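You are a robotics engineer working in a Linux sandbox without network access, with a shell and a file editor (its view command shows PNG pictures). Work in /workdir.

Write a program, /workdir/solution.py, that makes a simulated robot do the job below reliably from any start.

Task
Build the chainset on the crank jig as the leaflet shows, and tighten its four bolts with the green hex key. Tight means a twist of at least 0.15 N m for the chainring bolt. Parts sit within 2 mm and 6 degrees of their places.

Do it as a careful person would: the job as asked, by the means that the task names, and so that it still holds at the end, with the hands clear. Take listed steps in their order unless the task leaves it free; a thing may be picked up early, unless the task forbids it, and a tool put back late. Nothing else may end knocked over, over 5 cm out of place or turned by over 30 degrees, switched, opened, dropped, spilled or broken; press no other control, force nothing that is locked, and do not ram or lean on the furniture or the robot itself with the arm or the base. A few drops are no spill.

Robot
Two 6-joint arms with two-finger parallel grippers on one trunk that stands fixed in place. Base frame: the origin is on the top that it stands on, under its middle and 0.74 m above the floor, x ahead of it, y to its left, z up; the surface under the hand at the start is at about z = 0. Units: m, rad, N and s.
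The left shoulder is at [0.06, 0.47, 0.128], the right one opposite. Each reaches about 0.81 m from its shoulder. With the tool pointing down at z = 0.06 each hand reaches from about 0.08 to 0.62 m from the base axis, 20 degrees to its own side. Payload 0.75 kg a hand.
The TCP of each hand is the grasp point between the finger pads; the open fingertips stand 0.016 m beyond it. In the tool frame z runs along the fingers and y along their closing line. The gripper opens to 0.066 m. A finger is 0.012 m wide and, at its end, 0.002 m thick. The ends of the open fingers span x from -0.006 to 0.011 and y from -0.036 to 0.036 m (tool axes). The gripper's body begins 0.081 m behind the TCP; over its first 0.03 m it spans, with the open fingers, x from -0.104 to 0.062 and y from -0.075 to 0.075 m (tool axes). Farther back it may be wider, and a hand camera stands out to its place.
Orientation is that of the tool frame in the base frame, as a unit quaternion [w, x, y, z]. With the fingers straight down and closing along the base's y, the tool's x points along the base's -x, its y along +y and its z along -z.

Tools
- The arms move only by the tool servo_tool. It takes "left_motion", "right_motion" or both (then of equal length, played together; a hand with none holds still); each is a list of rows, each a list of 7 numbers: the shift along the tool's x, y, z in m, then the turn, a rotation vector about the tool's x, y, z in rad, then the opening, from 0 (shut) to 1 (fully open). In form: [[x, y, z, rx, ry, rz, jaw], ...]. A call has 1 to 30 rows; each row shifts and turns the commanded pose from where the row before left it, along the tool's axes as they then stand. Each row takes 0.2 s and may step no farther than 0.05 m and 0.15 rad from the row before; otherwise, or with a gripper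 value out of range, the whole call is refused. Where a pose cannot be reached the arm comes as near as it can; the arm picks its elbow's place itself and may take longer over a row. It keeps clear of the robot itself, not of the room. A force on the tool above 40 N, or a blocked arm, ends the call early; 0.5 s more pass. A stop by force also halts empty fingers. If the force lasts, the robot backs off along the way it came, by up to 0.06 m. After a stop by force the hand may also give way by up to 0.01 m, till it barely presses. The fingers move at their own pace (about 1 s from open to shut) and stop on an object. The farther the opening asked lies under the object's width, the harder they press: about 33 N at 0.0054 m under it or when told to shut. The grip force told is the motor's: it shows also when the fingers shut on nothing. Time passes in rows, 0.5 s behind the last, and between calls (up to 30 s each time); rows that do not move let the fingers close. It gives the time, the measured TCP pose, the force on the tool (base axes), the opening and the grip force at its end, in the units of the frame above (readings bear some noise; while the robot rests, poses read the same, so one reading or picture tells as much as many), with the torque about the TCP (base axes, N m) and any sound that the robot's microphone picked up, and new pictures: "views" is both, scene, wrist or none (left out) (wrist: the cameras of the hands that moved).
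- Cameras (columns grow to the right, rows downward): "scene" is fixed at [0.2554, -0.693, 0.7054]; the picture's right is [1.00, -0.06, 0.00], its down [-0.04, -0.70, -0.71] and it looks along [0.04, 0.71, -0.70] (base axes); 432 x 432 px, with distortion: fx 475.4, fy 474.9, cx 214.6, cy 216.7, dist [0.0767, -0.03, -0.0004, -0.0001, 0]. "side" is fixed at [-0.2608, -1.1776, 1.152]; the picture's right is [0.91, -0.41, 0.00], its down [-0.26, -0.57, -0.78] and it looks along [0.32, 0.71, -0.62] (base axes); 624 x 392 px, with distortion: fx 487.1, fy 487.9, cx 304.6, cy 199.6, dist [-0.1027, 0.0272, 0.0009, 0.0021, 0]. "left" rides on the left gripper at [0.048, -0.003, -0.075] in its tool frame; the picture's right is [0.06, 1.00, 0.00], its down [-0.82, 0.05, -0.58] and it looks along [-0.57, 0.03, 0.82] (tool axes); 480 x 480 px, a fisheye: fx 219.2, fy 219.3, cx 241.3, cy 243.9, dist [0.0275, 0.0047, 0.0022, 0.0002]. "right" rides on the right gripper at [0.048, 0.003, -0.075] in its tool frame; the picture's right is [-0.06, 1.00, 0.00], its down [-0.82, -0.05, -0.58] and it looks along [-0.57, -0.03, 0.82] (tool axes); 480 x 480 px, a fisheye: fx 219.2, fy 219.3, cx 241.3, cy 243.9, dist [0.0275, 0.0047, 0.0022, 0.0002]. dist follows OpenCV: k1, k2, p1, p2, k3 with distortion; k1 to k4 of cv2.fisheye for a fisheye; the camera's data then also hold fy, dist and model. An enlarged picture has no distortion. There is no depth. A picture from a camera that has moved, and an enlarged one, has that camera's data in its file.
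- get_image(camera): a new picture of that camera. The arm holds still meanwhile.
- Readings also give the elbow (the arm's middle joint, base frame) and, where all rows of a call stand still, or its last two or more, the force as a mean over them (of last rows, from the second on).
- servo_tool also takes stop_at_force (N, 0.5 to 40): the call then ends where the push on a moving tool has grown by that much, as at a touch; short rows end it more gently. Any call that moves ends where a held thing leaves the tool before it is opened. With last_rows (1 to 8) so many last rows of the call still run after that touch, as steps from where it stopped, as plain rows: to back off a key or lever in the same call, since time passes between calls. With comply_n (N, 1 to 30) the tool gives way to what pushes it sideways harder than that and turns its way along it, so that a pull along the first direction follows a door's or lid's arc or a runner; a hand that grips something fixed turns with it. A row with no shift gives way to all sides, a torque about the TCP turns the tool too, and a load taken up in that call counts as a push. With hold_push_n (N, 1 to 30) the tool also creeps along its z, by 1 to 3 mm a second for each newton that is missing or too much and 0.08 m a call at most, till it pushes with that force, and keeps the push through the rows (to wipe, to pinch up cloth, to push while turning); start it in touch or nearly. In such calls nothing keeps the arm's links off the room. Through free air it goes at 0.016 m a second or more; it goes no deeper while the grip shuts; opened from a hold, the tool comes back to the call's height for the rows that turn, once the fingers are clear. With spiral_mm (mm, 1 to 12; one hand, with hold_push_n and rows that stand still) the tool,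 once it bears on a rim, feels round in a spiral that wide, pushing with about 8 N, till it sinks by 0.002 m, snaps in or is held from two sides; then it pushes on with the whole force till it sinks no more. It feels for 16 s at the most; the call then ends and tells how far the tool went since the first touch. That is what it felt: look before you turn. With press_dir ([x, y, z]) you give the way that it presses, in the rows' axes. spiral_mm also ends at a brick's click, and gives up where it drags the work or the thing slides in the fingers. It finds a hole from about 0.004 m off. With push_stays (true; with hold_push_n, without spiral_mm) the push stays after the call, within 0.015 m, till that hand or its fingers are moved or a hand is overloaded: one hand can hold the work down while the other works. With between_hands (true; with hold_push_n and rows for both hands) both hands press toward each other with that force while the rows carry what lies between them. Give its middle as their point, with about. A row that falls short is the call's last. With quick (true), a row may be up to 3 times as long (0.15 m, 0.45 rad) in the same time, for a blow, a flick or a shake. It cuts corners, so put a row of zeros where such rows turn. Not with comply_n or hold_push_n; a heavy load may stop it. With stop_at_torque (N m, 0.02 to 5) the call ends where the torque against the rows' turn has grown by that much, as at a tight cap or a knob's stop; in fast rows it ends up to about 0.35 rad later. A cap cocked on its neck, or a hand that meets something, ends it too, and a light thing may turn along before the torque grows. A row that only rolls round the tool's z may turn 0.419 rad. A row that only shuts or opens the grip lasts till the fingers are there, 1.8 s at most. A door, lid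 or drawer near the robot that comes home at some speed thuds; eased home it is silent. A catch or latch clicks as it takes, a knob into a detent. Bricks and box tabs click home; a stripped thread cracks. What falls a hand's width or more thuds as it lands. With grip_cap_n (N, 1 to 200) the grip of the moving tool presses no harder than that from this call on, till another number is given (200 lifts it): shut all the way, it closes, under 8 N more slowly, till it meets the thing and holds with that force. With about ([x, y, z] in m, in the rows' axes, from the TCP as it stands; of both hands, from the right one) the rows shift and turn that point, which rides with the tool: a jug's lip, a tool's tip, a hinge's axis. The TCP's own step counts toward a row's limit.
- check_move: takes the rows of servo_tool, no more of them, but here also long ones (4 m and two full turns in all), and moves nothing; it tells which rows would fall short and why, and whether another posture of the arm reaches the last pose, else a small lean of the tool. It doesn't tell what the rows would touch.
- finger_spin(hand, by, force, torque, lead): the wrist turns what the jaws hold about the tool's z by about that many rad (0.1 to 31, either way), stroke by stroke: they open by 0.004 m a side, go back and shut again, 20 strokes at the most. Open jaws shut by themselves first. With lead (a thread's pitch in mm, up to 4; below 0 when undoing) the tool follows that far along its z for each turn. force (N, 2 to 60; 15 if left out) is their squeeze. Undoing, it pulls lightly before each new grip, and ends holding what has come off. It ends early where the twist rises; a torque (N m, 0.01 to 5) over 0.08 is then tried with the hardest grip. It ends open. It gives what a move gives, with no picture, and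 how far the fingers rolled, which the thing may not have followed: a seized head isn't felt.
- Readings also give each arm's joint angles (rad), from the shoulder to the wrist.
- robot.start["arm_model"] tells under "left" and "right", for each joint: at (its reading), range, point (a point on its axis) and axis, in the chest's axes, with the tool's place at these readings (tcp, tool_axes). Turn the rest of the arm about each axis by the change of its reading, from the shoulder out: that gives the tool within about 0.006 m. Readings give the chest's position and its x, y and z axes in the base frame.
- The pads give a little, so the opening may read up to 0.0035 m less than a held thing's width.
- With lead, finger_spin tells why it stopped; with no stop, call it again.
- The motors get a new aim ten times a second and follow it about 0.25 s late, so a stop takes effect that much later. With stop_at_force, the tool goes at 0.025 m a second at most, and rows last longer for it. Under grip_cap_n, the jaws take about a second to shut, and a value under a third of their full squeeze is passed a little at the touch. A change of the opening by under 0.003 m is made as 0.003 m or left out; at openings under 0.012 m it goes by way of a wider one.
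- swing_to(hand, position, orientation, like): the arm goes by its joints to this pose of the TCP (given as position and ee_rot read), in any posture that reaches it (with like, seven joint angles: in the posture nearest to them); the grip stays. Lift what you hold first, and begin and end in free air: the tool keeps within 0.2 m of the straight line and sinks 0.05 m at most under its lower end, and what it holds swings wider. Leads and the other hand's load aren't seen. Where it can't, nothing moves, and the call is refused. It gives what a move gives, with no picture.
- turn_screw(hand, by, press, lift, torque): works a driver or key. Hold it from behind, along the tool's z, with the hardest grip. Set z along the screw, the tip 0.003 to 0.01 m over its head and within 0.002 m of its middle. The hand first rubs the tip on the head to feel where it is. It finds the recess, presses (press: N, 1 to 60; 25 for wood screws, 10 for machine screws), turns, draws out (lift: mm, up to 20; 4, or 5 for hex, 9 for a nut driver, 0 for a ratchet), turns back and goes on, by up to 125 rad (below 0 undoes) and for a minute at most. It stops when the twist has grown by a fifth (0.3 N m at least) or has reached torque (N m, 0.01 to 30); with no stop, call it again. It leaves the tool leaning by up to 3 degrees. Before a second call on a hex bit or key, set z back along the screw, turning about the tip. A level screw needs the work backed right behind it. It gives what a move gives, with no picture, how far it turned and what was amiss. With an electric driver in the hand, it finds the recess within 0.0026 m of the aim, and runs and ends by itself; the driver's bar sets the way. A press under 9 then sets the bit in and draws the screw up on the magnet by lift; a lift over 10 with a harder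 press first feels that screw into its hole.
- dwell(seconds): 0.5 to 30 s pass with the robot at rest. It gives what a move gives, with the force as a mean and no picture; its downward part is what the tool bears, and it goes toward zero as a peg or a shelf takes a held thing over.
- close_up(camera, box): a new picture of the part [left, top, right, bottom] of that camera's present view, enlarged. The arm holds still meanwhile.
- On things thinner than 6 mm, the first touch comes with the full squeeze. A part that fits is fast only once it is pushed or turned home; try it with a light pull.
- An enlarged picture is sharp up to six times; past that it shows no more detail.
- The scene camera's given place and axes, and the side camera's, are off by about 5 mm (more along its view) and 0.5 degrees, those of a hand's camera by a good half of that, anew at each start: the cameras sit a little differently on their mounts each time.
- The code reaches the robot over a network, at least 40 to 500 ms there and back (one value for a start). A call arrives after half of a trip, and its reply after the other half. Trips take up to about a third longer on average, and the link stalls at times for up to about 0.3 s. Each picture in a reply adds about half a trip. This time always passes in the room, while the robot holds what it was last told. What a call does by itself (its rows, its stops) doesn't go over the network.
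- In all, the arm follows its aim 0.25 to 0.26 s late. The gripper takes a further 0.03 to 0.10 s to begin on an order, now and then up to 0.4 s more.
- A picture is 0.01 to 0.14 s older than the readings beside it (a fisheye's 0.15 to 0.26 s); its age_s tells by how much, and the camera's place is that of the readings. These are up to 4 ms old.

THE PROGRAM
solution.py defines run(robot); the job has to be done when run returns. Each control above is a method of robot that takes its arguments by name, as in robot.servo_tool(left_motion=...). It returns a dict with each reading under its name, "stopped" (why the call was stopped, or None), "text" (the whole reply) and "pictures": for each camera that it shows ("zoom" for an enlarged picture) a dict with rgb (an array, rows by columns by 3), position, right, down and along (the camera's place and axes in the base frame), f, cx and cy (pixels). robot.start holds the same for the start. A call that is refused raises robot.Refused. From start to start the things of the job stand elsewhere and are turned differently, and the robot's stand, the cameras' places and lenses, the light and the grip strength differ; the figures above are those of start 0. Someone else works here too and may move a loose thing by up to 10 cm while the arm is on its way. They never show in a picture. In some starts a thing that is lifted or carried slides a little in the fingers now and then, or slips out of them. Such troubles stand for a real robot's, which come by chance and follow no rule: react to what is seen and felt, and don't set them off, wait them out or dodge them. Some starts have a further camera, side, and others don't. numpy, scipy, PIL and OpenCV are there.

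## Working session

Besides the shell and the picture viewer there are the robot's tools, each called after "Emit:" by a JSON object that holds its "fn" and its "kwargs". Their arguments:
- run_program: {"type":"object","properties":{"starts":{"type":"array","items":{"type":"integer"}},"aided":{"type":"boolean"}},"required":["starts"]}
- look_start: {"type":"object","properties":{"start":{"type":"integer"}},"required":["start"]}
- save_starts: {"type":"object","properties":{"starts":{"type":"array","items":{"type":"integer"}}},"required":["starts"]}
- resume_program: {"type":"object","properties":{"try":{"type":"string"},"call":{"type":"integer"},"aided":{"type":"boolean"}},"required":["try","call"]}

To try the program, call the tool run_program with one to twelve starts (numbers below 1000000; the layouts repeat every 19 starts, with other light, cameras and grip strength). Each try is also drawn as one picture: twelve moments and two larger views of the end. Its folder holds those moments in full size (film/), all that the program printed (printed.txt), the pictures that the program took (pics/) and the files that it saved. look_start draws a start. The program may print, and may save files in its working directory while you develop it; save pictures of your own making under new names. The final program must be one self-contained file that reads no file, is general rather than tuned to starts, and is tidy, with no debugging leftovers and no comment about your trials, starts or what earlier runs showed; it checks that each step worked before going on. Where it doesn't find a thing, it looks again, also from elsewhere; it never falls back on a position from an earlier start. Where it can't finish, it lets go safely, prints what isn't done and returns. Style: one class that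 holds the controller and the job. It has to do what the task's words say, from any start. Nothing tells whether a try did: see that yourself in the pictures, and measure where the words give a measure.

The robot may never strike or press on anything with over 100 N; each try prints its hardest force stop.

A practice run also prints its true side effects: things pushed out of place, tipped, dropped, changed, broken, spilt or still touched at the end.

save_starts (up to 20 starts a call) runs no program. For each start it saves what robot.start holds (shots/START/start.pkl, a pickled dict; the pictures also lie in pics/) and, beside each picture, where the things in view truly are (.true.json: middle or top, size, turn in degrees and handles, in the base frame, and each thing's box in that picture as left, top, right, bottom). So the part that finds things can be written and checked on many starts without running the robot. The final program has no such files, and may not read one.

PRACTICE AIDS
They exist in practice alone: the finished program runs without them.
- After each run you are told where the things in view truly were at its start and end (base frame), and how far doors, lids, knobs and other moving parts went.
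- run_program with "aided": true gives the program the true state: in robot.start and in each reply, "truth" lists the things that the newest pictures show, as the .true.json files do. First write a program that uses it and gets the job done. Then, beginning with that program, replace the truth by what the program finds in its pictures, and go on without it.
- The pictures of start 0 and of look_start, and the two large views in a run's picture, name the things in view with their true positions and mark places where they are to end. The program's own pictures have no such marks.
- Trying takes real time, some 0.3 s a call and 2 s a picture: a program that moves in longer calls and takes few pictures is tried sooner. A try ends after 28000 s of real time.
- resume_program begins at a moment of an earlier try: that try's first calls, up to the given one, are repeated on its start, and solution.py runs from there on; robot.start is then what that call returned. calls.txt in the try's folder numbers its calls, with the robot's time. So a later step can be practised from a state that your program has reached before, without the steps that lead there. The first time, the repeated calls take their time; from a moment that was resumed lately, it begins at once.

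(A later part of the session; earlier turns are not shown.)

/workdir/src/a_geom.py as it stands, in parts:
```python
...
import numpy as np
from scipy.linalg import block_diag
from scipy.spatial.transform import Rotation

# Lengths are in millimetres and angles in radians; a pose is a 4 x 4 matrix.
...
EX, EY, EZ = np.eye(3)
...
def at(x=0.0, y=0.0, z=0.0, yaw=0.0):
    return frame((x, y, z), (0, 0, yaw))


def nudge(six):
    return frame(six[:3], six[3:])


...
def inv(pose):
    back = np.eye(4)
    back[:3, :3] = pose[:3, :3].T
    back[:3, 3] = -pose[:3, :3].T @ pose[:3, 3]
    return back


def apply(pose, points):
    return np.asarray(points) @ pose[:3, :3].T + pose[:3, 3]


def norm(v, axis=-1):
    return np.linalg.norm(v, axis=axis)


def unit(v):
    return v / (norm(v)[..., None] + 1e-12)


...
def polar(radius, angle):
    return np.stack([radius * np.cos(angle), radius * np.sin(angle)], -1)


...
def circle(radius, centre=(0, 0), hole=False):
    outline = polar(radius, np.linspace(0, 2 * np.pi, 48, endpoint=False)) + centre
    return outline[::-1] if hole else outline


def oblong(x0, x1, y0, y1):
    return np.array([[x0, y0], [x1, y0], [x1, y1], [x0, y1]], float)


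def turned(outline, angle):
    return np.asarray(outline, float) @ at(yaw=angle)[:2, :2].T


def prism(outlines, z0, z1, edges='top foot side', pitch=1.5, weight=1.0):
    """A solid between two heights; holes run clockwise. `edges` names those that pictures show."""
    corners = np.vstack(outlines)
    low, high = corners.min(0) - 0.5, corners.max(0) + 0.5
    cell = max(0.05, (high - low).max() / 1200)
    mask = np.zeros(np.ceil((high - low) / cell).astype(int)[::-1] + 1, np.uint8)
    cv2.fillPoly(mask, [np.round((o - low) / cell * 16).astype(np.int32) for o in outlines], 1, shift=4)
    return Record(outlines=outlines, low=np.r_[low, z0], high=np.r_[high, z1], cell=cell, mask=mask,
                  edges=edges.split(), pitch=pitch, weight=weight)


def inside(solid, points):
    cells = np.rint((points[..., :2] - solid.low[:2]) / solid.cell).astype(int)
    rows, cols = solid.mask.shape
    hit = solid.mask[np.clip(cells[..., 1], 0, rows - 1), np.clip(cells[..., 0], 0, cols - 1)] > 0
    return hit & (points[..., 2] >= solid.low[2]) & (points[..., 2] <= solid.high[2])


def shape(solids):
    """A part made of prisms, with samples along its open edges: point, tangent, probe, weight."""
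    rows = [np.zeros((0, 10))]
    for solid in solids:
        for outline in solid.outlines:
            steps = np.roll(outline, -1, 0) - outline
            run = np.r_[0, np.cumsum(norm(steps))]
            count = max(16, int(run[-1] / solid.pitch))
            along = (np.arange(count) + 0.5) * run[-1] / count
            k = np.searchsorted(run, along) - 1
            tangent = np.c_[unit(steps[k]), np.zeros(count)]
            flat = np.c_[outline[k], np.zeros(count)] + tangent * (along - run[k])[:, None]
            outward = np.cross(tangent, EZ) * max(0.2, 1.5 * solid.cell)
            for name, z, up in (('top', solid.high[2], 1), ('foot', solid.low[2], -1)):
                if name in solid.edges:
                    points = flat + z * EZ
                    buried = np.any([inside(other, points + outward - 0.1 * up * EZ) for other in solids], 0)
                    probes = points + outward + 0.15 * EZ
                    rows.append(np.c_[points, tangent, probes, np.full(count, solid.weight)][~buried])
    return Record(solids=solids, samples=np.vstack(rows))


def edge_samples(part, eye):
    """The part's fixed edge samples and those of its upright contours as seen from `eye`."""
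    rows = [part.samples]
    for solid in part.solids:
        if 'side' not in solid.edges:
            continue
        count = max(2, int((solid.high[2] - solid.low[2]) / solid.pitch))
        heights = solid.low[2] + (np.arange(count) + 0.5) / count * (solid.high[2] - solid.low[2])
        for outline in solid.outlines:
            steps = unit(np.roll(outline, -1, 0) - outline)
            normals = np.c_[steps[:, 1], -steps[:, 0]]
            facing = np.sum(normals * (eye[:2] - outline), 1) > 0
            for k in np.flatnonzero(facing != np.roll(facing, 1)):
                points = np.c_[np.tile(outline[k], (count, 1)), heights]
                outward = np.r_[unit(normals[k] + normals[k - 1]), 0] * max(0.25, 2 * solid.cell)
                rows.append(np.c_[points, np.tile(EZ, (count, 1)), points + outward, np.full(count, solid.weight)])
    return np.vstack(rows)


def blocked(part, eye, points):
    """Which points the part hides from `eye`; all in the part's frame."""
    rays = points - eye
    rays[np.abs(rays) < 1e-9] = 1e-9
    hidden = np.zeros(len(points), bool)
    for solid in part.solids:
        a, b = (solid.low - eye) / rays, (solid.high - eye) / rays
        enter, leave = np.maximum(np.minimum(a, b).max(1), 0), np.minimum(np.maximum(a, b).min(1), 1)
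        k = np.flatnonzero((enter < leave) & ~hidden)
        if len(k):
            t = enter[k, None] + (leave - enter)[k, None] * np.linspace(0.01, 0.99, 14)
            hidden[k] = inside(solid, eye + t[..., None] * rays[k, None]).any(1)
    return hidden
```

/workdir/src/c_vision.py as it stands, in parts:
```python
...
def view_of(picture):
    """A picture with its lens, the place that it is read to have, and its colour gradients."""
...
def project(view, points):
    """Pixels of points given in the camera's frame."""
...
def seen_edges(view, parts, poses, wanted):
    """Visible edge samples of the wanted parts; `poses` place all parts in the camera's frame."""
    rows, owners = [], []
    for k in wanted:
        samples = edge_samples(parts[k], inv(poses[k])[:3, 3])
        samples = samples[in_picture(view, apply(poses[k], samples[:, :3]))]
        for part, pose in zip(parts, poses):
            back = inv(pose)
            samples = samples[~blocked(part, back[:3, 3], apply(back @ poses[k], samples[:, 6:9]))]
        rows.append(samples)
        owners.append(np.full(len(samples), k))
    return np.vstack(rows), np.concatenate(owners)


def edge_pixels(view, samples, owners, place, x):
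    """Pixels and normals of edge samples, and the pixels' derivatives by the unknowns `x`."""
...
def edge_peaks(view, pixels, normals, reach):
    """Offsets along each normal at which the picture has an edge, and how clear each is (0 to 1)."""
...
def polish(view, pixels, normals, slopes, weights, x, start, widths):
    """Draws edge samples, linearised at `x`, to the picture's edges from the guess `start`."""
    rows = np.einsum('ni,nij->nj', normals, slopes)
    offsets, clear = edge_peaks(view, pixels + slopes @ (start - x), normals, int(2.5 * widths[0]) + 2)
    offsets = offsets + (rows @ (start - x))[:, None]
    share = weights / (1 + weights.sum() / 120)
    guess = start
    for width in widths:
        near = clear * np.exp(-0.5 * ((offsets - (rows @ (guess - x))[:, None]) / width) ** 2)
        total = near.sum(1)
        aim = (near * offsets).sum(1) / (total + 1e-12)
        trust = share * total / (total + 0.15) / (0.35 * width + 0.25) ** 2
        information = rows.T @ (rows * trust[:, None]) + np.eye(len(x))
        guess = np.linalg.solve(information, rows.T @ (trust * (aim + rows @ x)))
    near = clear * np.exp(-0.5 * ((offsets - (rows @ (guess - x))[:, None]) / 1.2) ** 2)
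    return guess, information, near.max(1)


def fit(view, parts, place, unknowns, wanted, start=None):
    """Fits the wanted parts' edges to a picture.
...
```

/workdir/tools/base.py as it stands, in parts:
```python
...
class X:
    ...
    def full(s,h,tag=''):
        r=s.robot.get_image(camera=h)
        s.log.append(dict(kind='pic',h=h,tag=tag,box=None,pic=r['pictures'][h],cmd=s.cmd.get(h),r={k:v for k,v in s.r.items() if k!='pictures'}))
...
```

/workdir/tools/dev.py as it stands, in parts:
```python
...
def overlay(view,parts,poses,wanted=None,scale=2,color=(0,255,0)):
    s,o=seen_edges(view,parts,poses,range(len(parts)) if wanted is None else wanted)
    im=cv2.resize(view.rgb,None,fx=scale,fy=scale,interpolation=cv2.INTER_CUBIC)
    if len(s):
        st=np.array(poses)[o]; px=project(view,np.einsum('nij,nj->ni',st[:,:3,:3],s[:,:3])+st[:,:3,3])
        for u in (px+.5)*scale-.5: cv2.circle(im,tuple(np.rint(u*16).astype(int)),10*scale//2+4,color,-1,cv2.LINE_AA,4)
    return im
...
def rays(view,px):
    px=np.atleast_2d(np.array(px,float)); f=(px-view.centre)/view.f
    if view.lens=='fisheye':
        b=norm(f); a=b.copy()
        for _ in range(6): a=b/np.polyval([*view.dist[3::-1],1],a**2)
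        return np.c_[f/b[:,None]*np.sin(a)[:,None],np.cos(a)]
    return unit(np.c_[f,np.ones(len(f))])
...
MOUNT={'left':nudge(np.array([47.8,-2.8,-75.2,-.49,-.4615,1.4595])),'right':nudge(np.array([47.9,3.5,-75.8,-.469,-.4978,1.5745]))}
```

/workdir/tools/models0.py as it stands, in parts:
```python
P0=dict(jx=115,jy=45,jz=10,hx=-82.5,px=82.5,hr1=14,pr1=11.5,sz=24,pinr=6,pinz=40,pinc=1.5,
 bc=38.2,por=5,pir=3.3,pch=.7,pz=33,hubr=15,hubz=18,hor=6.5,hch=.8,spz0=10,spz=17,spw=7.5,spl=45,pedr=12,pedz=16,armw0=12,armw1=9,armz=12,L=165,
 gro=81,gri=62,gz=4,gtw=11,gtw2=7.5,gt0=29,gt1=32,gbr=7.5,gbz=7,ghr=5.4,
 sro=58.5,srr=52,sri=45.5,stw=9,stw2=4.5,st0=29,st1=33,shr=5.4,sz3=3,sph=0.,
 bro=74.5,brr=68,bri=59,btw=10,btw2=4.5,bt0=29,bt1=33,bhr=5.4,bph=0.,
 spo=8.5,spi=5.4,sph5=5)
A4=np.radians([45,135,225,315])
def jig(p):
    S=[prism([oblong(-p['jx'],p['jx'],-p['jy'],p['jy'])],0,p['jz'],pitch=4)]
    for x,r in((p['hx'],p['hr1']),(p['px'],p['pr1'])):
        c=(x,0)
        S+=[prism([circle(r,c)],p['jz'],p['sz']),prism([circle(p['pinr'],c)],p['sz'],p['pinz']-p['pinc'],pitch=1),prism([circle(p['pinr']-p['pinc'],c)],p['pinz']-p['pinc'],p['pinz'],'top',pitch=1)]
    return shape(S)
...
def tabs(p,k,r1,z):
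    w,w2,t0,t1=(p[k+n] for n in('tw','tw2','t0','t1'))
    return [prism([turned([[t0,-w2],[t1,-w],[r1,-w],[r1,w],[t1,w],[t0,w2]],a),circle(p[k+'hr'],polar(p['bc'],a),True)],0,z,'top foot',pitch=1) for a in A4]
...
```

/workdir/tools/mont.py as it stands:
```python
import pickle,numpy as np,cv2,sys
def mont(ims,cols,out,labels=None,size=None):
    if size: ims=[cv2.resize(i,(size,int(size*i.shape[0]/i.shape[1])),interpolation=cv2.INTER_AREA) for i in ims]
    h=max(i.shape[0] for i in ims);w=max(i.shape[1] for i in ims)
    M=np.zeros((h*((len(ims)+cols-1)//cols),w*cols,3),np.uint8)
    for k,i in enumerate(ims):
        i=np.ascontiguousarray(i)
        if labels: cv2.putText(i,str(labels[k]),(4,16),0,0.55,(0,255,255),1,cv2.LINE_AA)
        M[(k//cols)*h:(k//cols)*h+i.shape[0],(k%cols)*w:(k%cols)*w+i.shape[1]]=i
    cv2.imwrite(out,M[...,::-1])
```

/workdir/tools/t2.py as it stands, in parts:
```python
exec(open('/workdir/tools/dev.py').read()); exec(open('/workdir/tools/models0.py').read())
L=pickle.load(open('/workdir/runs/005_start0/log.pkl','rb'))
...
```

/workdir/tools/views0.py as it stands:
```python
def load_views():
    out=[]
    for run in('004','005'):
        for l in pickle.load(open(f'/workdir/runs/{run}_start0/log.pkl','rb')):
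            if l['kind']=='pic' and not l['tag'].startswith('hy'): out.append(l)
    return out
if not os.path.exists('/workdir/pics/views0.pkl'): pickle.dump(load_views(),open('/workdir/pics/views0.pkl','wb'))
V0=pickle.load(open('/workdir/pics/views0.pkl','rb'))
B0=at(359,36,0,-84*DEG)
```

```bash
cd /workdir && python3 - <<'E'
import re
s=open('src/a_geom.py').read()
s=s.replace("from scipy.linalg import block_diag\n","from scipy.linalg import block_diag\nfrom scipy.spatial import ConvexHull\n")
s=s.replace('def shape(solids):\n','def shape(solids, hulls=()):\n').replace('''"""A part made of prisms, with samples along its open edges: point, tangent, probe, weight."""''','''"""A part of prisms, with samples of its open edges (point, tangent, probe, weight); hulls only hide."""''')
s=s.replace("return Record(solids=solids, samples=np.vstack(rows))","return Record(solids=solids, samples=np.vstack(rows), hulls=[ConvexHull(h).equations for h in hulls])")
s=s.replace("""            hidden[k] = inside(solid, eye + t[..., None] * rays[k, None]).any(1)
""","""            hidden[k] = inside(solid, eye + t[..., None] * rays[k, None]).any(1)
    for planes in part.hulls:
        rate = rays @ planes[:, :3].T + 1e-12
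        t = -(planes[:, :3] @ eye + planes[:, 3]) / rate
        hidden |= np.where(rate < 0, t, 0).max(1) < np.where(rate > 0, t, 1).min(1).clip(max=1)
""")
s=s.replace('''def edge_samples(part, eye):''','''def wires(segments, pitch=1.0):
    """A part that is only straight edges."""
    rows = []
    for a, b in np.array(segments, float):
        count = int(norm(b - a) / pitch)
        points = a + (b - a) * ((np.arange(count) + 0.5) / count)[:, None]
        rows.append(np.c_[points, np.tile(unit(b - a), (count, 1)), points, np.ones(count)])
    return Record(solids=[], samples=np.vstack(rows), hulls=[])


def edge_samples(part, eye):''')
open('src/a_geom.py','w').write(s)
E
cat >> tools/models0.py <<'E'
P0.update(sph=np.pi/28,bph=np.pi/36,hx=-75,px=80,L=155,jz=11,sz=24,pinz=40,hubz=21,hubr=15.5,spz0=10,spz=16,pedz=18,armz0=3,armz=15,gri=61,gtw=10,gtw2=5,
 tu1=.36,tu2=.24,tu3=.07,th1=.1,th2=.4,
 jX=40,jY=-75,cX=-75,cY=100,gX=-265,gY=70,sX=-225,sY=-96,bX=225,bY=75,pX=195,pY=-62,pD=36,kX=345,kY=-10,
 rY=-124,rX0=180,rX1=318,rW=13,rZ=26,rH=4.5,pegr=6.5,pegp=4,pegz=24,kb=13,kz=47,khl=35,khw=8,khz0=99,khz1=115,ksr=3.2,
 sry=23.5,srl=53,gry=32,grl=72,bry=29,brl=68,rw=3,c1=37,c2=135,cw=4,cl=24,bx=370,by=160,bz=12,gZ=24,sZ=24,bZ=24,cZ=20,pZ=20)
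def sprocket(p,k,n):
    u=np.array([-.5,-p['tu1'],-p['tu2'],-p['tu3'],p['tu3'],p['tu2'],p['tu1']]); h=np.array([0,p['th1'],p['th2'],1,1,p['th2'],p['th1']])
    ang=((np.arange(n)[:,None]+u)*2*np.pi/n+p[k+'ph']).ravel(); r=np.tile(p[k+'rr']+h*(p[k+'ro']-p[k+'rr']),n)
    return shape([prism([polar(r,ang),circle(p[k+'ri'],hole=True)],0,p['sz3'],'top foot',pitch=2)]+tabs(p,k,p[k+'ri']+2,p['sz3']))
def crank(p):
    hole=lambda c:circle(p['hor'],c,True)
    S=[prism([circle(p['hubr']),hole((0,0))],0,p['hubz']),prism([circle(p['pedr'],(p['L'],0)),hole((p['L'],0))],0,p['pedz']),
       prism([np.array([[10,-p['armw0']],[p['L']-8,-p['armw1']],[p['L']-8,p['armw1']],[10,p['armw0']]])],p['armz0'],p['armz'],'top foot',pitch=3)]
    for a in A4:
        c=polar(p['bc'],a)
        S+=[prism([turned(oblong(10,p['spl'],-p['spw'],p['spw']),a)],p['spz0'],p['spz'],'top foot'),
            prism([circle(p['por'],c)],p['spz'],p['pz']-p['pch'],pitch=1),prism([circle(p['por']-p['pch'],c),circle(p['pir'],c,True)],p['pz']-p['pch'],p['pz'],'top',pitch=.8)]
    return shape(S)
def board(p):
    S=[prism([oblong(-p['bx'],p['bx'],-p['by'],p['by'])],0,p['bz'],pitch=5)]
    for k in 'sgb':
        for sg in(1,-1):
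            x,y=p[k+'X'],p[k+'Y']+sg*p[k+'ry']; S.append(prism([oblong(x-p[k+'rl'],x+p[k+'rl'],y-p['rw'],y+p['rw'])],12,24,pitch=3))
    for k in('c1','c2'): S.append(prism([oblong(p['cX']+p[k]-p['cw'],p['cX']+p[k]+p['cw'],p['cY']-p['cl'],p['cY']+p['cl'])],12,20,pitch=3))
    xs=p['pX']+p['pD']*np.arange(4)
    S.append(prism([oblong(p['rX0'],p['rX1'],p['rY']-p['rW'],p['rY']+p['rW'])]+[circle(p['rH'],(x,p['rY']),True) for x in xs],12,p['rZ']))
    for x in xs: S+=[prism([circle(p['pegr'],(x,p['pY']))],12,20),prism([circle(p['pegp'],(x,p['pY']))],20,p['pegz'],'top')]
    S.append(prism([oblong(p['kX']-p['kb'],p['kX']+p['kb'],p['kY']-p['kb'],p['kY']+p['kb'])],12,p['kz']))
    return shape(S)
def spacers(p): return shape([prism([circle(p['spo'],(x,0)),circle(p['spi'],(x,0),True)],0,p['sph5'],pitch=1) for x in p['pD']*np.arange(4)])
def key(p): return shape([prism([circle(p['ksr'])],12,p['khz0'],'side'),prism([oblong(-p['khw'],p['khw'],-p['khl'],p['khl'])],p['khz0'],p['khz1'])])
BODIES=dict(jig=(jig,lambda p:at(p['jX'],p['jY'],12)),crank=(crank,lambda p:at(p['cX'],p['cY'],p['cZ'])),guard=(guard,lambda p:at(p['gX'],p['gY'],p['gZ'])),
  small=(lambda p:sprocket(p,'s',28),lambda p:at(p['sX'],p['sY'],p['sZ'])),big=(lambda p:sprocket(p,'b',36),lambda p:at(p['bX'],p['bY'],p['bZ'])),
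  board=(board,lambda p:at()),spacers=(spacers,lambda p:at(p['pX'],p['pY'],p['pZ'])),key=(key,lambda p:at(p['kX'],p['kY'],0)))
def finger_shade(o,pad=1.5):
    H=[]
    for s in(1,-1):
        wedge=[(11+pad,-pad,16+pad),(1.5-pad,-pad,16+pad),(11+pad,2+pad,16+pad),(1.5-pad,2+pad,16+pad),(23+pad,5-pad,-39),(23+pad,21,-39),(-24-pad,8-pad,-56),(-24,28,-56),(23,8,-80),(23,28,-80),(-30,9,-80),(-30,28,-80)]
        bulge=[(x,y,z) for x,z in((23,-38),(31.5,-46),(33,-54),(30,-62),(20,-64)) for y in(5,29)]
        H+=[(np.array(h)+[0,o/2,0])*[1,s,1] for h in(wedge,bulge)]
    H.append([(x,y,z) for x in(-100,22) for y in(-75,75) for z in(-79,-120)])
    return shape([],H)
E
cat > tools/ba.py <<'E'
exec(open('/workdir/tools/dev.py').read()); exec(open('/workdir/tools/models0.py').read()); exec(open('/workdir/tools/views0.py').read())
from scipy.spatial import cKDTree
class Spy(dict):
    def __getitem__(s,k): s.used.add(k); return dict.__getitem__(s,k)
p=dict(P0)
if os.path.exists('/workdir/pics/p.pkl'): p.update(pickle.load(open('/workdir/pics/p.pkl','rb')))
for a in sys.argv[2:]: k,v=a.split('='); p[k]=float(v)
FIX={'bx','by','bz','jx','jy','gZ','sZ','bZ','cZ','pZ','sph','bph','hch'}
names=[k for k in p if k not in FIX]; sig=np.array([.03 if k[:2] in('tu','th') else 2. for k in names])
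V=[l for l in V0 if l['box'] and 'finger' not in l['tag'] and l['h']!='scene']
sd=np.r_[[8,8,8],[.04]*3]
X=pickle.load(open('/workdir/pics/X.pkl','rb')) if os.path.exists('/workdir/pics/X.pkl') else {}
for it in range(int(sys.argv[1])):
    parts=[];pert=[]
    for n,(f,g) in BODIES.items():
        sp=Spy(p); sp.used=set(); parts.append(f(sp)); used=set(sp.used); g(sp); d={}
        for k in sp.used-FIX:
            q=dict(p); h=.01*sig[names.index(k)]; q[k]+=h; d[k]=(f(q) if k in used else parts[-1],g(q))
        pert.append(d)
    poses=[g(p) for f,g in BODIES.values()]; H=np.eye(len(names)); b=np.zeros(len(names)); sc=[]
    for i,l in enumerate(V):
        v=view_of(l['pic']); h=l['h']; allp=parts+[finger_shade(66,3)]
        def place(x):
            C=inv(v.read@nudge(x*sd))@B0; return [C@T for T in poses]+[inv(MOUNT[h])]
        W=list(range(len(parts))); r=fit(v,allp,place,6,W,X.get(i)); X[i]=r.x; sc.append(r.score)
        s,o=seen_edges(v,allp,place(r.x),W); px,nr,sl=edge_pixels(v,s,o,place,r.x); Jc=np.einsum('ni,nij->nj',nr,sl)
        off,cl=edge_peaks(v,px,nr,10); wd=2.5 if it<int(sys.argv[1])-3 else 1.2
        near=cl*np.exp(-.5*(off/wd)**2); tot=near.sum(1); aim=(near*off).sum(1)/(tot+1e-9); w=tot/(tot+.15)*.1
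        Js=np.zeros((len(s),len(names))); C=inv(v.read@nudge(r.x*sd))@B0
        for k in np.unique(o):
            m=np.flatnonzero(o==k); eye=inv(C@poses[k])[:3,3]
            for nme,(pp,T) in pert[k].items():
                if pp is parts[k]: pts=s[m,:3]; ok=1
                else:
                    s2=edge_samples(pp,eye); dd,ii=cKDTree(s2[:,:6]).query(s[m,:6]); pts=s2[ii,:3]; ok=dd<1.6
                    t=s2[ii,3:6]; pts=pts+t*np.sum((s[m,:3]-pts)*t,1)[:,None]; ok=ok&(norm(pts-s[m,:3])<.15)&(norm(t-s[m,3:6])<.02)
                Js[m,names.index(nme)]=np.sum((project(v,apply(C@T,pts))-px[m])*nr[m],1)/.01*ok
        Hc=Jc.T@(Jc*w[:,None])+np.eye(6); Hx=Jc.T@(Js*w[:,None]); K=np.linalg.solve(Hc,Hx)
        H+=Js.T@(Js*w[:,None])-Hx.T@K; b+=Js.T@(w*aim)-K.T@(Jc.T@(w*aim)-r.x)
    d=np.linalg.solve(H,b)*sig*1.5; d=np.clip(d,-sig/2,sig/2)
    for k,e in zip(names,d): p[k]+=e
    print(it,'score %.3f'%np.mean(sc),'max step',names[np.argmax(abs(d))],'%.2f'%abs(d).max(),flush=True)
pickle.dump(p,open('/workdir/pics/p.pkl','wb')); pickle.dump(X,open('/workdir/pics/X.pkl','wb'))
print(' '.join(f'{k}={p[k]:.2f}' for k in names)); print(np.round(sc,2))
E
cat > tools/show.py <<'E'
exec(open('/workdir/tools/dev.py').read()); exec(open('/workdir/tools/models0.py').read()); exec(open('/workdir/tools/views0.py').read())
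p=dict(P0); p.update(pickle.load(open('/workdir/pics/p.pkl','rb'))); X=pickle.load(open('/workdir/pics/X.pkl','rb'))
V=[l for l in V0 if l['box'] and 'finger' not in l['tag'] and l['h']!='scene']; sd=np.r_[[8,8,8],[.04]*3]
parts=[f(p) for f,g in BODIES.values()]+[finger_shade(66,3)]; ims=[]; I=list(map(int,sys.argv[1:]))
for i in I:
    v=view_of(V[i]['pic']); C=inv(v.read@nudge(X[i]*sd))@B0
    ims.append(overlay(v,parts,[C@g(p) for f,g in BODIES.values()]+[inv(MOUNT[V[i]['h']])]))
mont(ims,3,'/workdir/pics/m.png',I,size=640)
E
time python3 tools/ba.py 8 && python3 tools/show.py 0 3 5 6 7 8 9 11 14
```

```text
0 score 0.434 max step jz 1.00
1 score 0.495 max step armz 1.00
2 score 0.513 max step armz0 1.00
3 score 0.526 max step spz0 0.79
4 score 0.526 max step gt1 0.47
5 score 0.527 max step gtw2 1.00
6 score 0.540 max step gtw2 1.00
7 score 0.545 max step gtw2 0.56
jz=12.48 hx=-75.21 px=78.67 hr1=14.93 pr1=11.49 sz=25.15 pinr=6.79 pinz=39.40 pinc=1.96 bc=38.12 por=4.84 pir=3.50 pch=1.27 pz=32.94 hubr=16.82 hubz=21.41 hor=7.71 spz0=7.87 spz=15.38 spw=8.58 spl=45.29 pedr=13.01 pedz=14.94 armw0=11.32 armw1=7.77 armz=12.45 L=157.23 gro=81.95 gri=62.39 gz=1.02 gtw=9.75 gtw2=4.76 gt0=29.69 gt1=33.12 gbr=6.47 gbz=2.71 ghr=6.46 sro=59.33 srr=53.24 sri=45.60 stw=9.69 stw2=4.98 st0=29.57 st1=33.16 shr=5.18 sz3=1.06 bro=75.49 brr=69.61 bri=59.28 btw=9.50 btw2=5.11 bt0=29.78 bt1=33.21 bhr=5.06 spo=8.28 spi=5.47 sph5=4.36 armz0=-0.56 tu1=0.34 tu2=0.24 tu3=0.08 th1=0.11 th2=0.37 jX=39.36 jY=-75.22 cX=-75.63 cY=100.58 gX=-266.54 gY=70.24 sX=-226.64 sY=-96.85 bX=224.63 bY=75.68 pX=194.63 pY=-61.99 pD=36.14 kX=345.23 kY=-9.69 rY=-125.15 rX0=180.66 rX1=317.11 rW=11.90 rZ=23.77 rH=4.17 pegr=7.35 pegp=4.85 pegz=20.50 kb=15.99 kz=45.94 khl=33.85 khw=7.31 khz0=97.42 khz1=112.69 ksr=2.89 sry=24.04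 srl=50.75 gry=34.30 grl=72.38 bry=31.65 brl=66.06 rw=3.10 c1=40.27 c2=135.28 cw=4.82 cl=25.15
[0.84 0.62 0.57 0.47 0.39 0.53 0.61 0.65 0.53 0.31 0.53 0.56 0.42 0.39 0.5  0.52 0.54 0.8  0.84 0.83 0.61 0.64 0.6  0.6  0.61 0.6  0.56 0.53 0.5  0.5  0.45 0.46 0.54 0.54 0.52 0.53 0.57 0.56 0.49
 0.61 0.61 0.84 0.6  0.58 0.43 0.5  0.51 0.51 0.52 0.41 0.59 0.34 0.28 0.64 0.37 0.38 0.41 0.37 0.57 0.55 0.63 0.62 0.6  0.52 0.48 0.51 0.57 0.54 0.59 0.57]
real	2m44.974s
user	3m46.528s
sys	0m1.474s
```

View /workdir/pics/m.png

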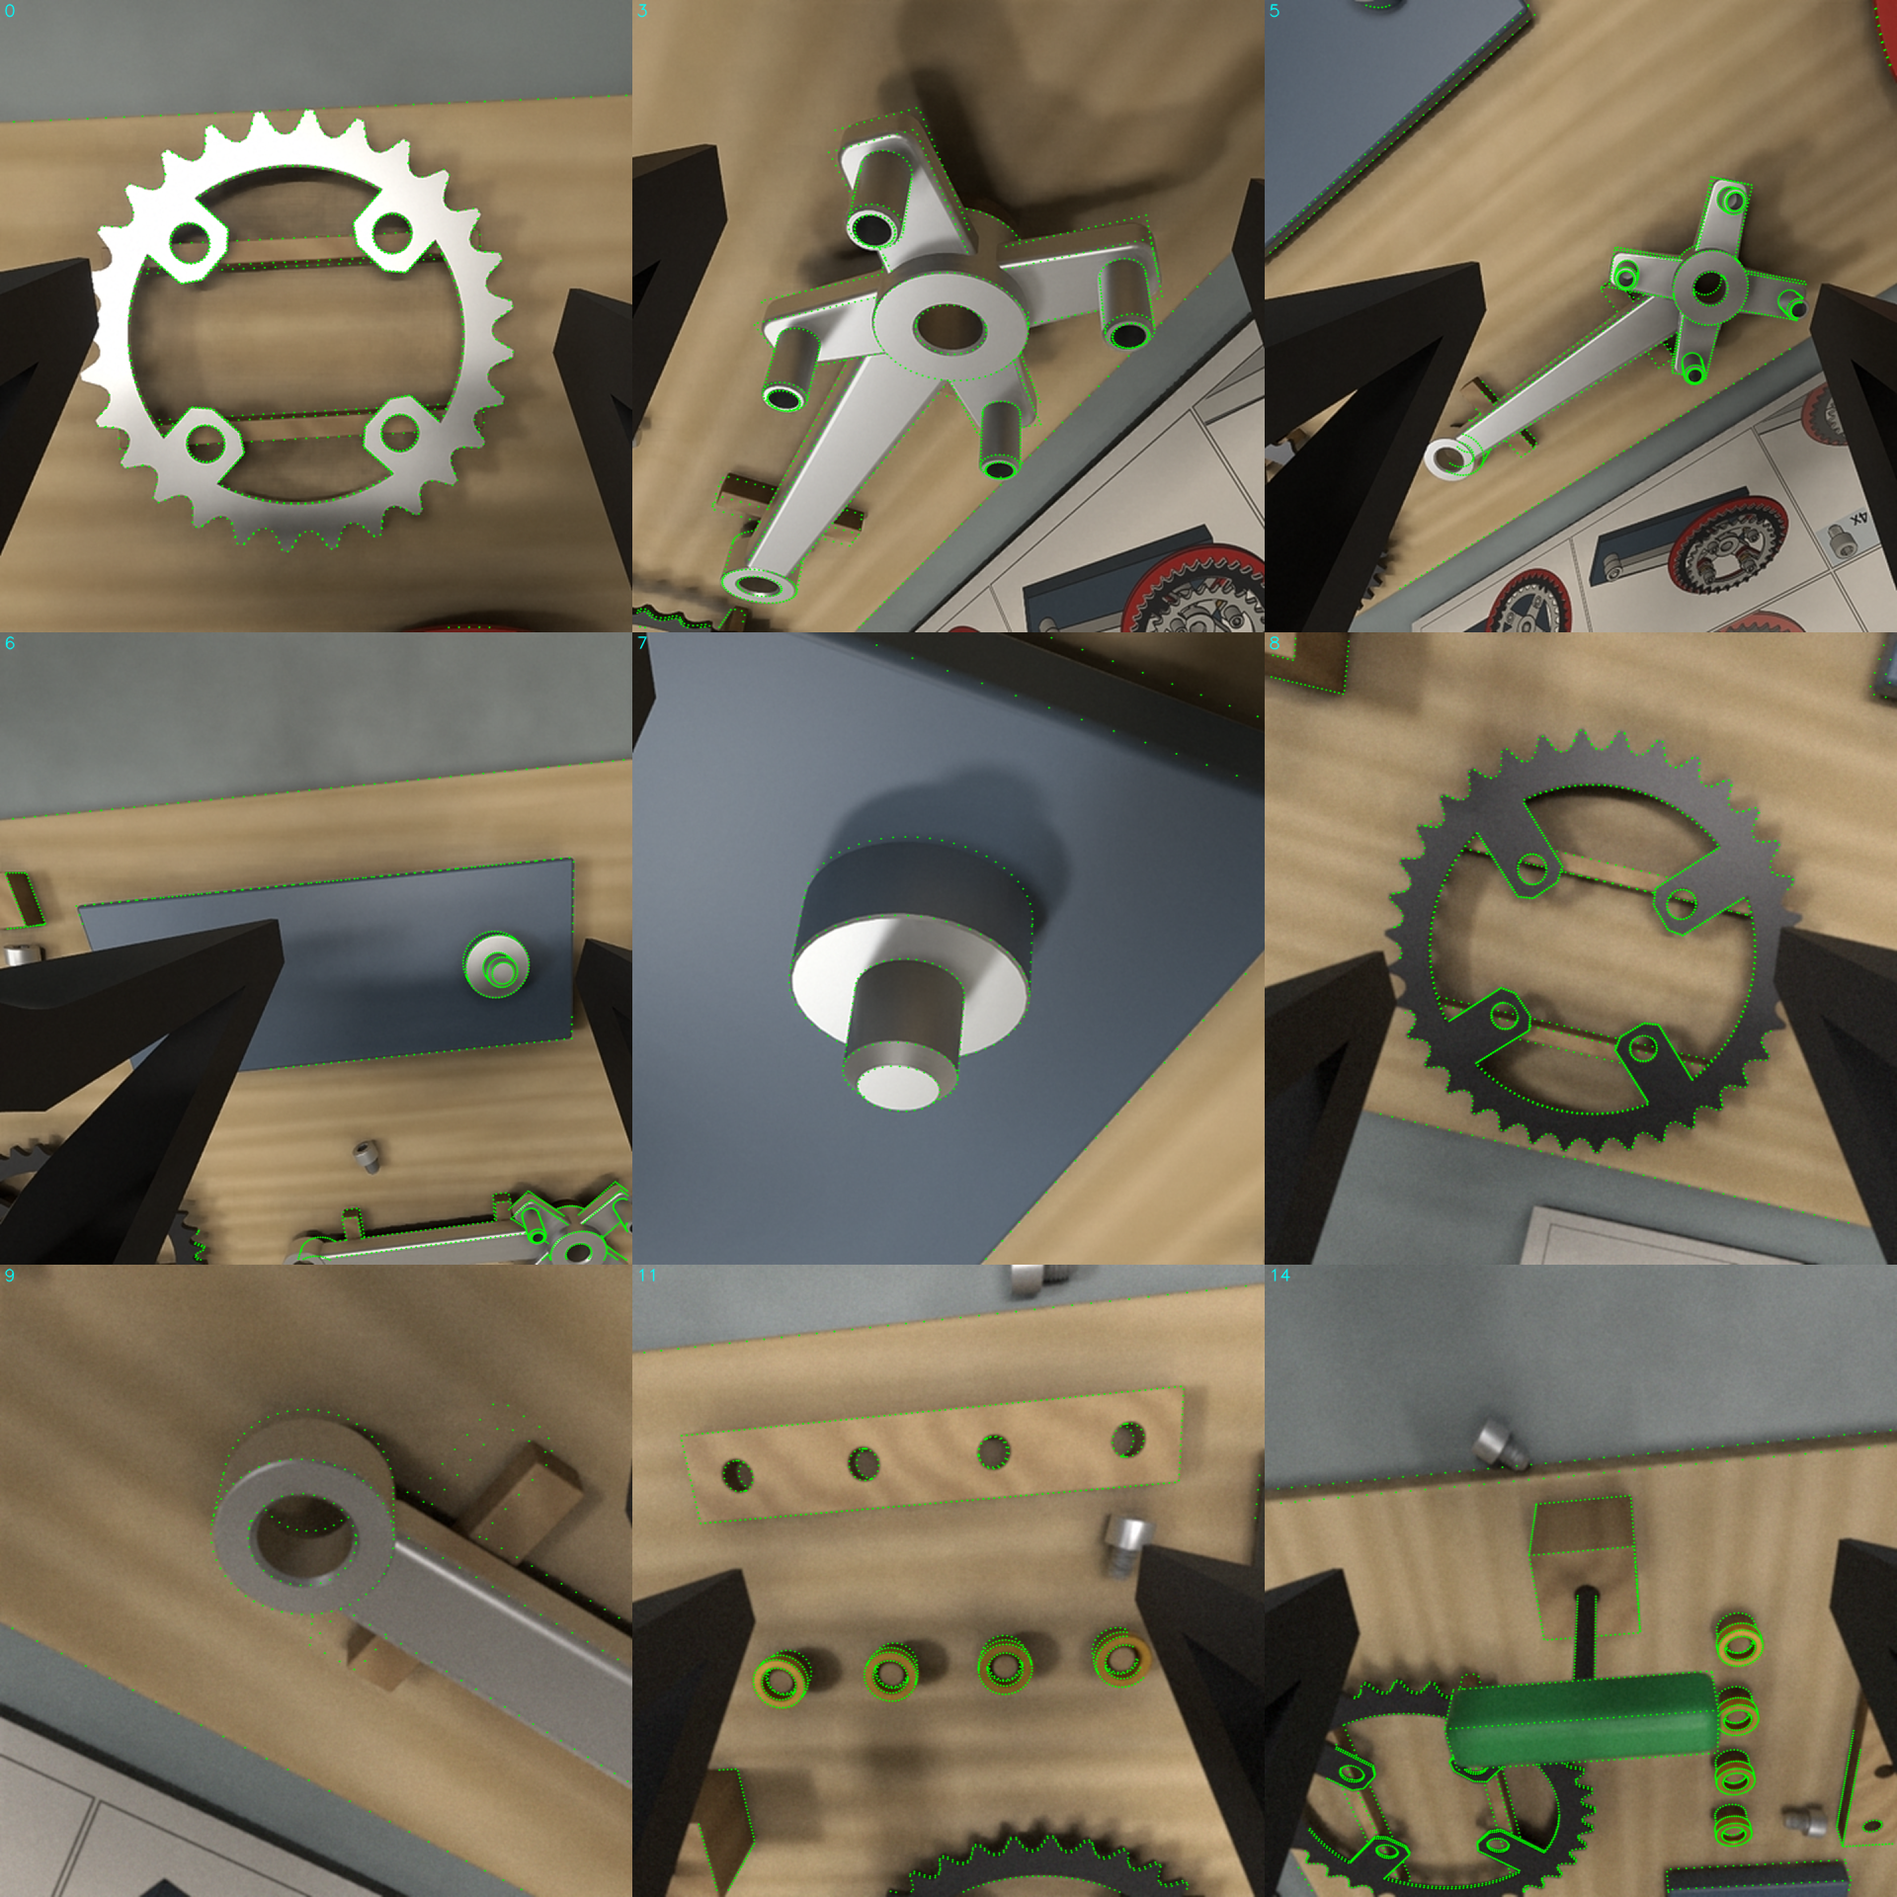

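```bash
cd /workdir && python3 - <<'E'
s=open('src/a_geom.py').read()
a=s.index('def prism('); b=s.index('def blocked(')
s=s[:a]+'''def prism(outlines, z0, z1, edges='top foot side', pitch=1.5, fillet=0.0, weight=1.0):
    """A solid between two heights; holes run clockwise. `edges` names those that pictures show."""
    corners = np.vstack(outlines)
    low, high = corners.min(0) - 0.5, corners.max(0) + 0.5
    cell = max(0.05, (high - low).max() / 1200)
    mask = np.zeros(np.ceil((high - low) / cell).astype(int)[::-1] + 1, np.uint8)
    cv2.fillPoly(mask, [np.round((o - low) / cell * 16).astype(np.int32) for o in outlines], 1, shift=4)
    return Record(outlines=outlines, low=np.r_[low, z0], high=np.r_[high, z1], cell=cell, mask=mask,
                  edges=edges.split(), pitch=pitch, fillet=fillet, weight=weight)


def inside(solid, points):
    cells = np.rint((points[..., :2] - solid.low[:2]) / solid.cell).astype(int)
    rows, cols = solid.mask.shape
    hit = solid.mask[np.clip(cells[..., 1], 0, rows - 1), np.clip(cells[..., 0], 0, cols - 1)] > 0
    return hit & (points[..., 2] >= solid.low[2]) & (points[..., 2] <= solid.high[2])


def shape(solids, hulls=()):
    """A part made of prisms, and of convex hulls that only hide things.

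    A sample of its level edges holds: point, tangent, a probe just outside, weight,
    which way its flat face looks (+1 or -1), the wall's height, and the fillet.
    """
    rows = [np.zeros((0, 13))]
    for solid in solids:
        wall = solid.high[2] - solid.low[2] if {'top', 'foot'} <= set(solid.edges) else np.inf
        for outline in solid.outlines:
            steps = np.roll(outline, -1, 0) - outline
            run = np.r_[0, np.cumsum(norm(steps))]
            count = max(16, int(run[-1] / solid.pitch))
            along = (np.arange(count) + 0.5) * run[-1] / count
            k = np.searchsorted(run, along) - 1
            tangent = np.c_[unit(steps[k]), np.zeros(count)]
            flat = np.c_[outline[k], np.zeros(count)] + tangent * (along - run[k])[:, None]
            outward = np.cross(tangent, EZ) * max(0.2, 1.5 * solid.cell)
            for name, z, up in (('top', solid.high[2], 1), ('foot', solid.low[2], -1)):
                if name in solid.edges:
                    points = flat + z * EZ
                    buried = np.any([inside(other, points + outward - 0.1 * up * EZ) for other in solids], 0)
                    traits = np.tile([solid.weight, up, wall, solid.fillet], (count, 1))
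                    rows.append(np.c_[points, tangent, points + outward + 0.15 * EZ, traits][~buried])
    return Record(solids=solids, samples=np.vstack(rows), hulls=[ConvexHull(h).equations for h in hulls])


def wires(segments, pitch=1.0):
    """A part that is only straight edges."""
    rows = []
    for a, b in np.array(segments, float):
        count = int(norm(b - a) / pitch)
        points = a + (b - a) * ((np.arange(count) + 0.5) / count)[:, None]
        rows.append(np.c_[points, np.tile(unit(b - a), (count, 1)), points, np.tile([1, 0, np.inf, 0], (count, 1))])
    return Record(solids=[], samples=np.vstack(rows), hulls=[])


def edge_samples(part, eye, focal):
    """The edges that the part shows toward `eye`: point, tangent, probe and weight."""
    samples = part.samples[:, :10].copy()
    up, wall, fillet = part.samples[:, 10:].T
    outward, sight = np.cross(samples[:, 3:6], EZ), eye - samples[:, :3]
    frontal, overhead = np.sum(outward * sight, 1), up * sight[:, 2]
    contour = frontal * overhead < 0
    tangential = unit(np.c_[np.abs(overhead), np.abs(frontal)]) - 1
    samples[:, :3] += fillet[:, None] * (tangential[:, :1] * outward + (tangential[:, 1] * up)[:, None] * EZ)
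    broad = wall * (np.abs(frontal) + 1e-6) * focal / np.sum(sight ** 2, 1) > 5
    samples[~contour, 9] *= 0.6
    rows = [samples[contour | (broad & (fillet < 0.6))]]
    for solid in part.solids:
        if 'side' not in solid.edges:
            continue
        count = max(2, int((solid.high[2] - solid.low[2]) / solid.pitch))
        heights = solid.low[2] + (np.arange(count) + 0.5) / count * (solid.high[2] - solid.low[2])
        for outline in solid.outlines:
            steps = unit(np.roll(outline, -1, 0) - outline)
            normals = np.c_[steps[:, 1], -steps[:, 0]]
            facing = np.sum(normals * (eye[:2] - outline), 1) > 0
            for k in np.flatnonzero(facing != np.roll(facing, 1)):
                points = np.c_[np.tile(outline[k], (count, 1)), heights]
                offset = np.r_[unit(normals[k] + normals[k - 1]), 0] * max(0.25, 2 * solid.cell)
                rows.append(np.c_[points, np.tile(EZ, (count, 1)), points + offset, np.full(count, solid.weight)])
    return np.vstack(rows)


'''+s[b:]
s=s.replace('''def turned(outline''','''def rounded(x0, x1, y0, y1, radius):
    corners = oblong(x0 + radius, x1 - radius, y0 + radius, y1 - radius)
    return np.vstack([c + polar(radius, (k - 2 + np.linspace(0, 1, 7)) * np.pi / 2) for k, c in enumerate(corners)])


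def turned(outline''')
open('src/a_geom.py','w').write(s)
s=open('src/c_vision.py').read()
s=s.replace("edge_samples(parts[k], inv(poses[k])[:3, 3])","edge_samples(parts[k], inv(poses[k])[:3, 3], view.f[0])")
open('src/c_vision.py','w').write(s)
s=open('tools/ba.py').read()
s=s.replace("edge_samples(pp,eye)","edge_samples(pp,eye,v.f[0])").replace("'hch'}","'hch','sz3','gbz','sph5','pz','pinz','kz','khz1','pegp','pegz'}")
open('tools/ba.py','w').write(s)
s=open('tools/models0.py').read()
s=s.replace("0,p['jz'],pitch=4)","0,p['jz'],'top foot',pitch=4,fillet=p['jf'])")
s=s.replace("p['armz0'],p['armz'],'top foot',pitch=3)","p['armz0'],p['armz'],'top foot',pitch=3,fillet=p['af'])")
s=s.replace("prism([turned(oblong(10,p['spl'],-p['spw'],p['spw']),a)],p['spz0'],p['spz'],'top foot'),\n            prism([circle(p['por'],c)],p['spz'],p['pz']-p['pch'],pitch=1),prism([circle(p['por']-p['pch'],c),circle(p['pir'],c,True)],p['pz']-p['pch'],p['pz'],'top',pitch=.8)]\n    return shape(S)\ndef board","prism([turned(rounded(6,p['spl'],-p['spw'],p['spw'],p['spr']),a)],p['spz0'],p['spz'],'top foot',fillet=p['spf']),\n            prism([circle(p['por'],c)],p['spz'],p['pz']-p['pch2'],pitch=1),prism([circle(p['por']-p['pch'],c),circle(p['pir'],c,True)],p['pz']-p['pch2'],p['pz'],'top',pitch=.8)]\n    return shape(S)\ndef board")
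s=s.replace("prism([oblong(-p['khw'],p['khw'],-p['khl'],p['khl'])],p['khz0'],p['khz1'])","prism([rounded(-p['khw'],p['khw'],-p['khl'],p['khl'],p['kf'])],p['khz0'],p['khz1'],'top foot',fillet=p['kf'])")
s=s.replace(",prism([circle(p['pegp'],(x,p['pY']))],20,p['pegz'],'top')]","]")
s+="P0.update(jf=1.5,af=2,spf=1.5,spr=2,kf=4,pch2=1.)\n"
open('tools/models0.py','w').write(s)
E
rm pics/X.pkl; time python3 tools/ba.py 8 L=165 px=90 jz=12 sz=26 pinz=40 pz=33 sz3=3 gz=3 gbz=7 ghr=5.4 gbr=7.5 shr=5.4 bhr=5.4 sph5=5 spo=8.5 kz=47 khz1=115 khz0=99 khl=35 khw=8 armz0=0 armz=13 pedz=16 hubz=22 spz=16 spz0=8 c2=137 gro=81 gri=62 sro=58.7 bro=74.7 gX=-265 sX=-225 && python3 tools/show.py 1 4 5 9 12 24 29 55 67
```

```text
0 score 0.564 max step jz 1.00
1 score 0.571 max step pedz 1.00
2 score 0.577 max step khz0 1.00
3 score 0.580 max step spr 1.00
4 score 0.579 max step spr 0.50
5 score 0.583 max step gtw2 1.00
6 score 0.604 max step gtw2 1.00
7 score 0.610 max step gtw2 0.61
jz=13.77 hx=-75.27 px=89.78 hr1=14.97 pr1=12.03 sz=25.68 pinr=6.79 pinc=1.94 bc=38.21 por=4.80 pir=3.31 pch=1.48 hubr=16.81 hubz=21.73 hor=7.83 spz0=8.34 spz=15.25 spw=8.58 spl=45.64 pedr=13.33 pedz=13.01 armw0=11.38 armw1=7.72 armz=11.81 L=165.21 gro=81.39 gri=62.45 gz=2.76 gtw=9.55 gtw2=4.91 gt0=29.79 gt1=33.22 gbr=5.50 ghr=6.14 sro=59.18 srr=53.02 sri=45.92 stw=9.63 stw2=5.00 st0=29.77 st1=33.32 shr=5.34 bro=75.09 brr=69.14 bri=59.55 btw=9.27 btw2=4.93 bt0=30.01 bt1=33.39 bhr=5.44 spo=8.25 spi=5.47 armz0=0.45 tu1=0.33 tu2=0.23 tu3=0.07 th1=0.12 th2=0.37 jX=39.90 jY=-75.13 cX=-75.25 cY=100.55 gX=-265.91 gY=70.30 sX=-225.97 sY=-96.60 bX=224.92 bY=75.35 pX=194.94 pY=-62.19 pD=36.10 kX=345.38 kY=-10.01 rY=-125.25 rX0=181.01 rX1=317.20 rW=11.90 rZ=23.92 rH=4.14 pegr=7.13 kb=15.92 khl=34.71 khw=7.80 khz0=95.94 ksr=2.87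 sry=24.45 srl=51.03 gry=34.36 grl=72.10 bry=31.70 brl=65.98 rw=2.80 c1=40.26 c2=135.14 cw=4.78 cl=25.03 jf=1.64 af=-1.09 spf=-0.88 spr=6.74 kf=4.48 pch2=0.28
[0.81 0.71 0.64 0.59 0.41 0.57 0.64 0.74 0.55 0.54 0.6  0.55 0.49 0.5  0.56 0.65 0.63 0.79 0.82 0.78 0.61 0.74 0.63 0.73 0.72 0.71 0.59 0.56 0.55 0.58 0.53 0.54 0.59 0.61 0.6  0.65 0.64 0.65 0.57
 0.8  0.59 0.82 0.63 0.63 0.53 0.52 0.53 0.5  0.52 0.52 0.6  0.52 0.44 0.67 0.55 0.55 0.64 0.62 0.6  0.59 0.63 0.61 0.62 0.57 0.53 0.54 0.59 0.65 0.64 0.61]
real	2m41.351s
user	3m42.934s
sys	0m1.155s
```

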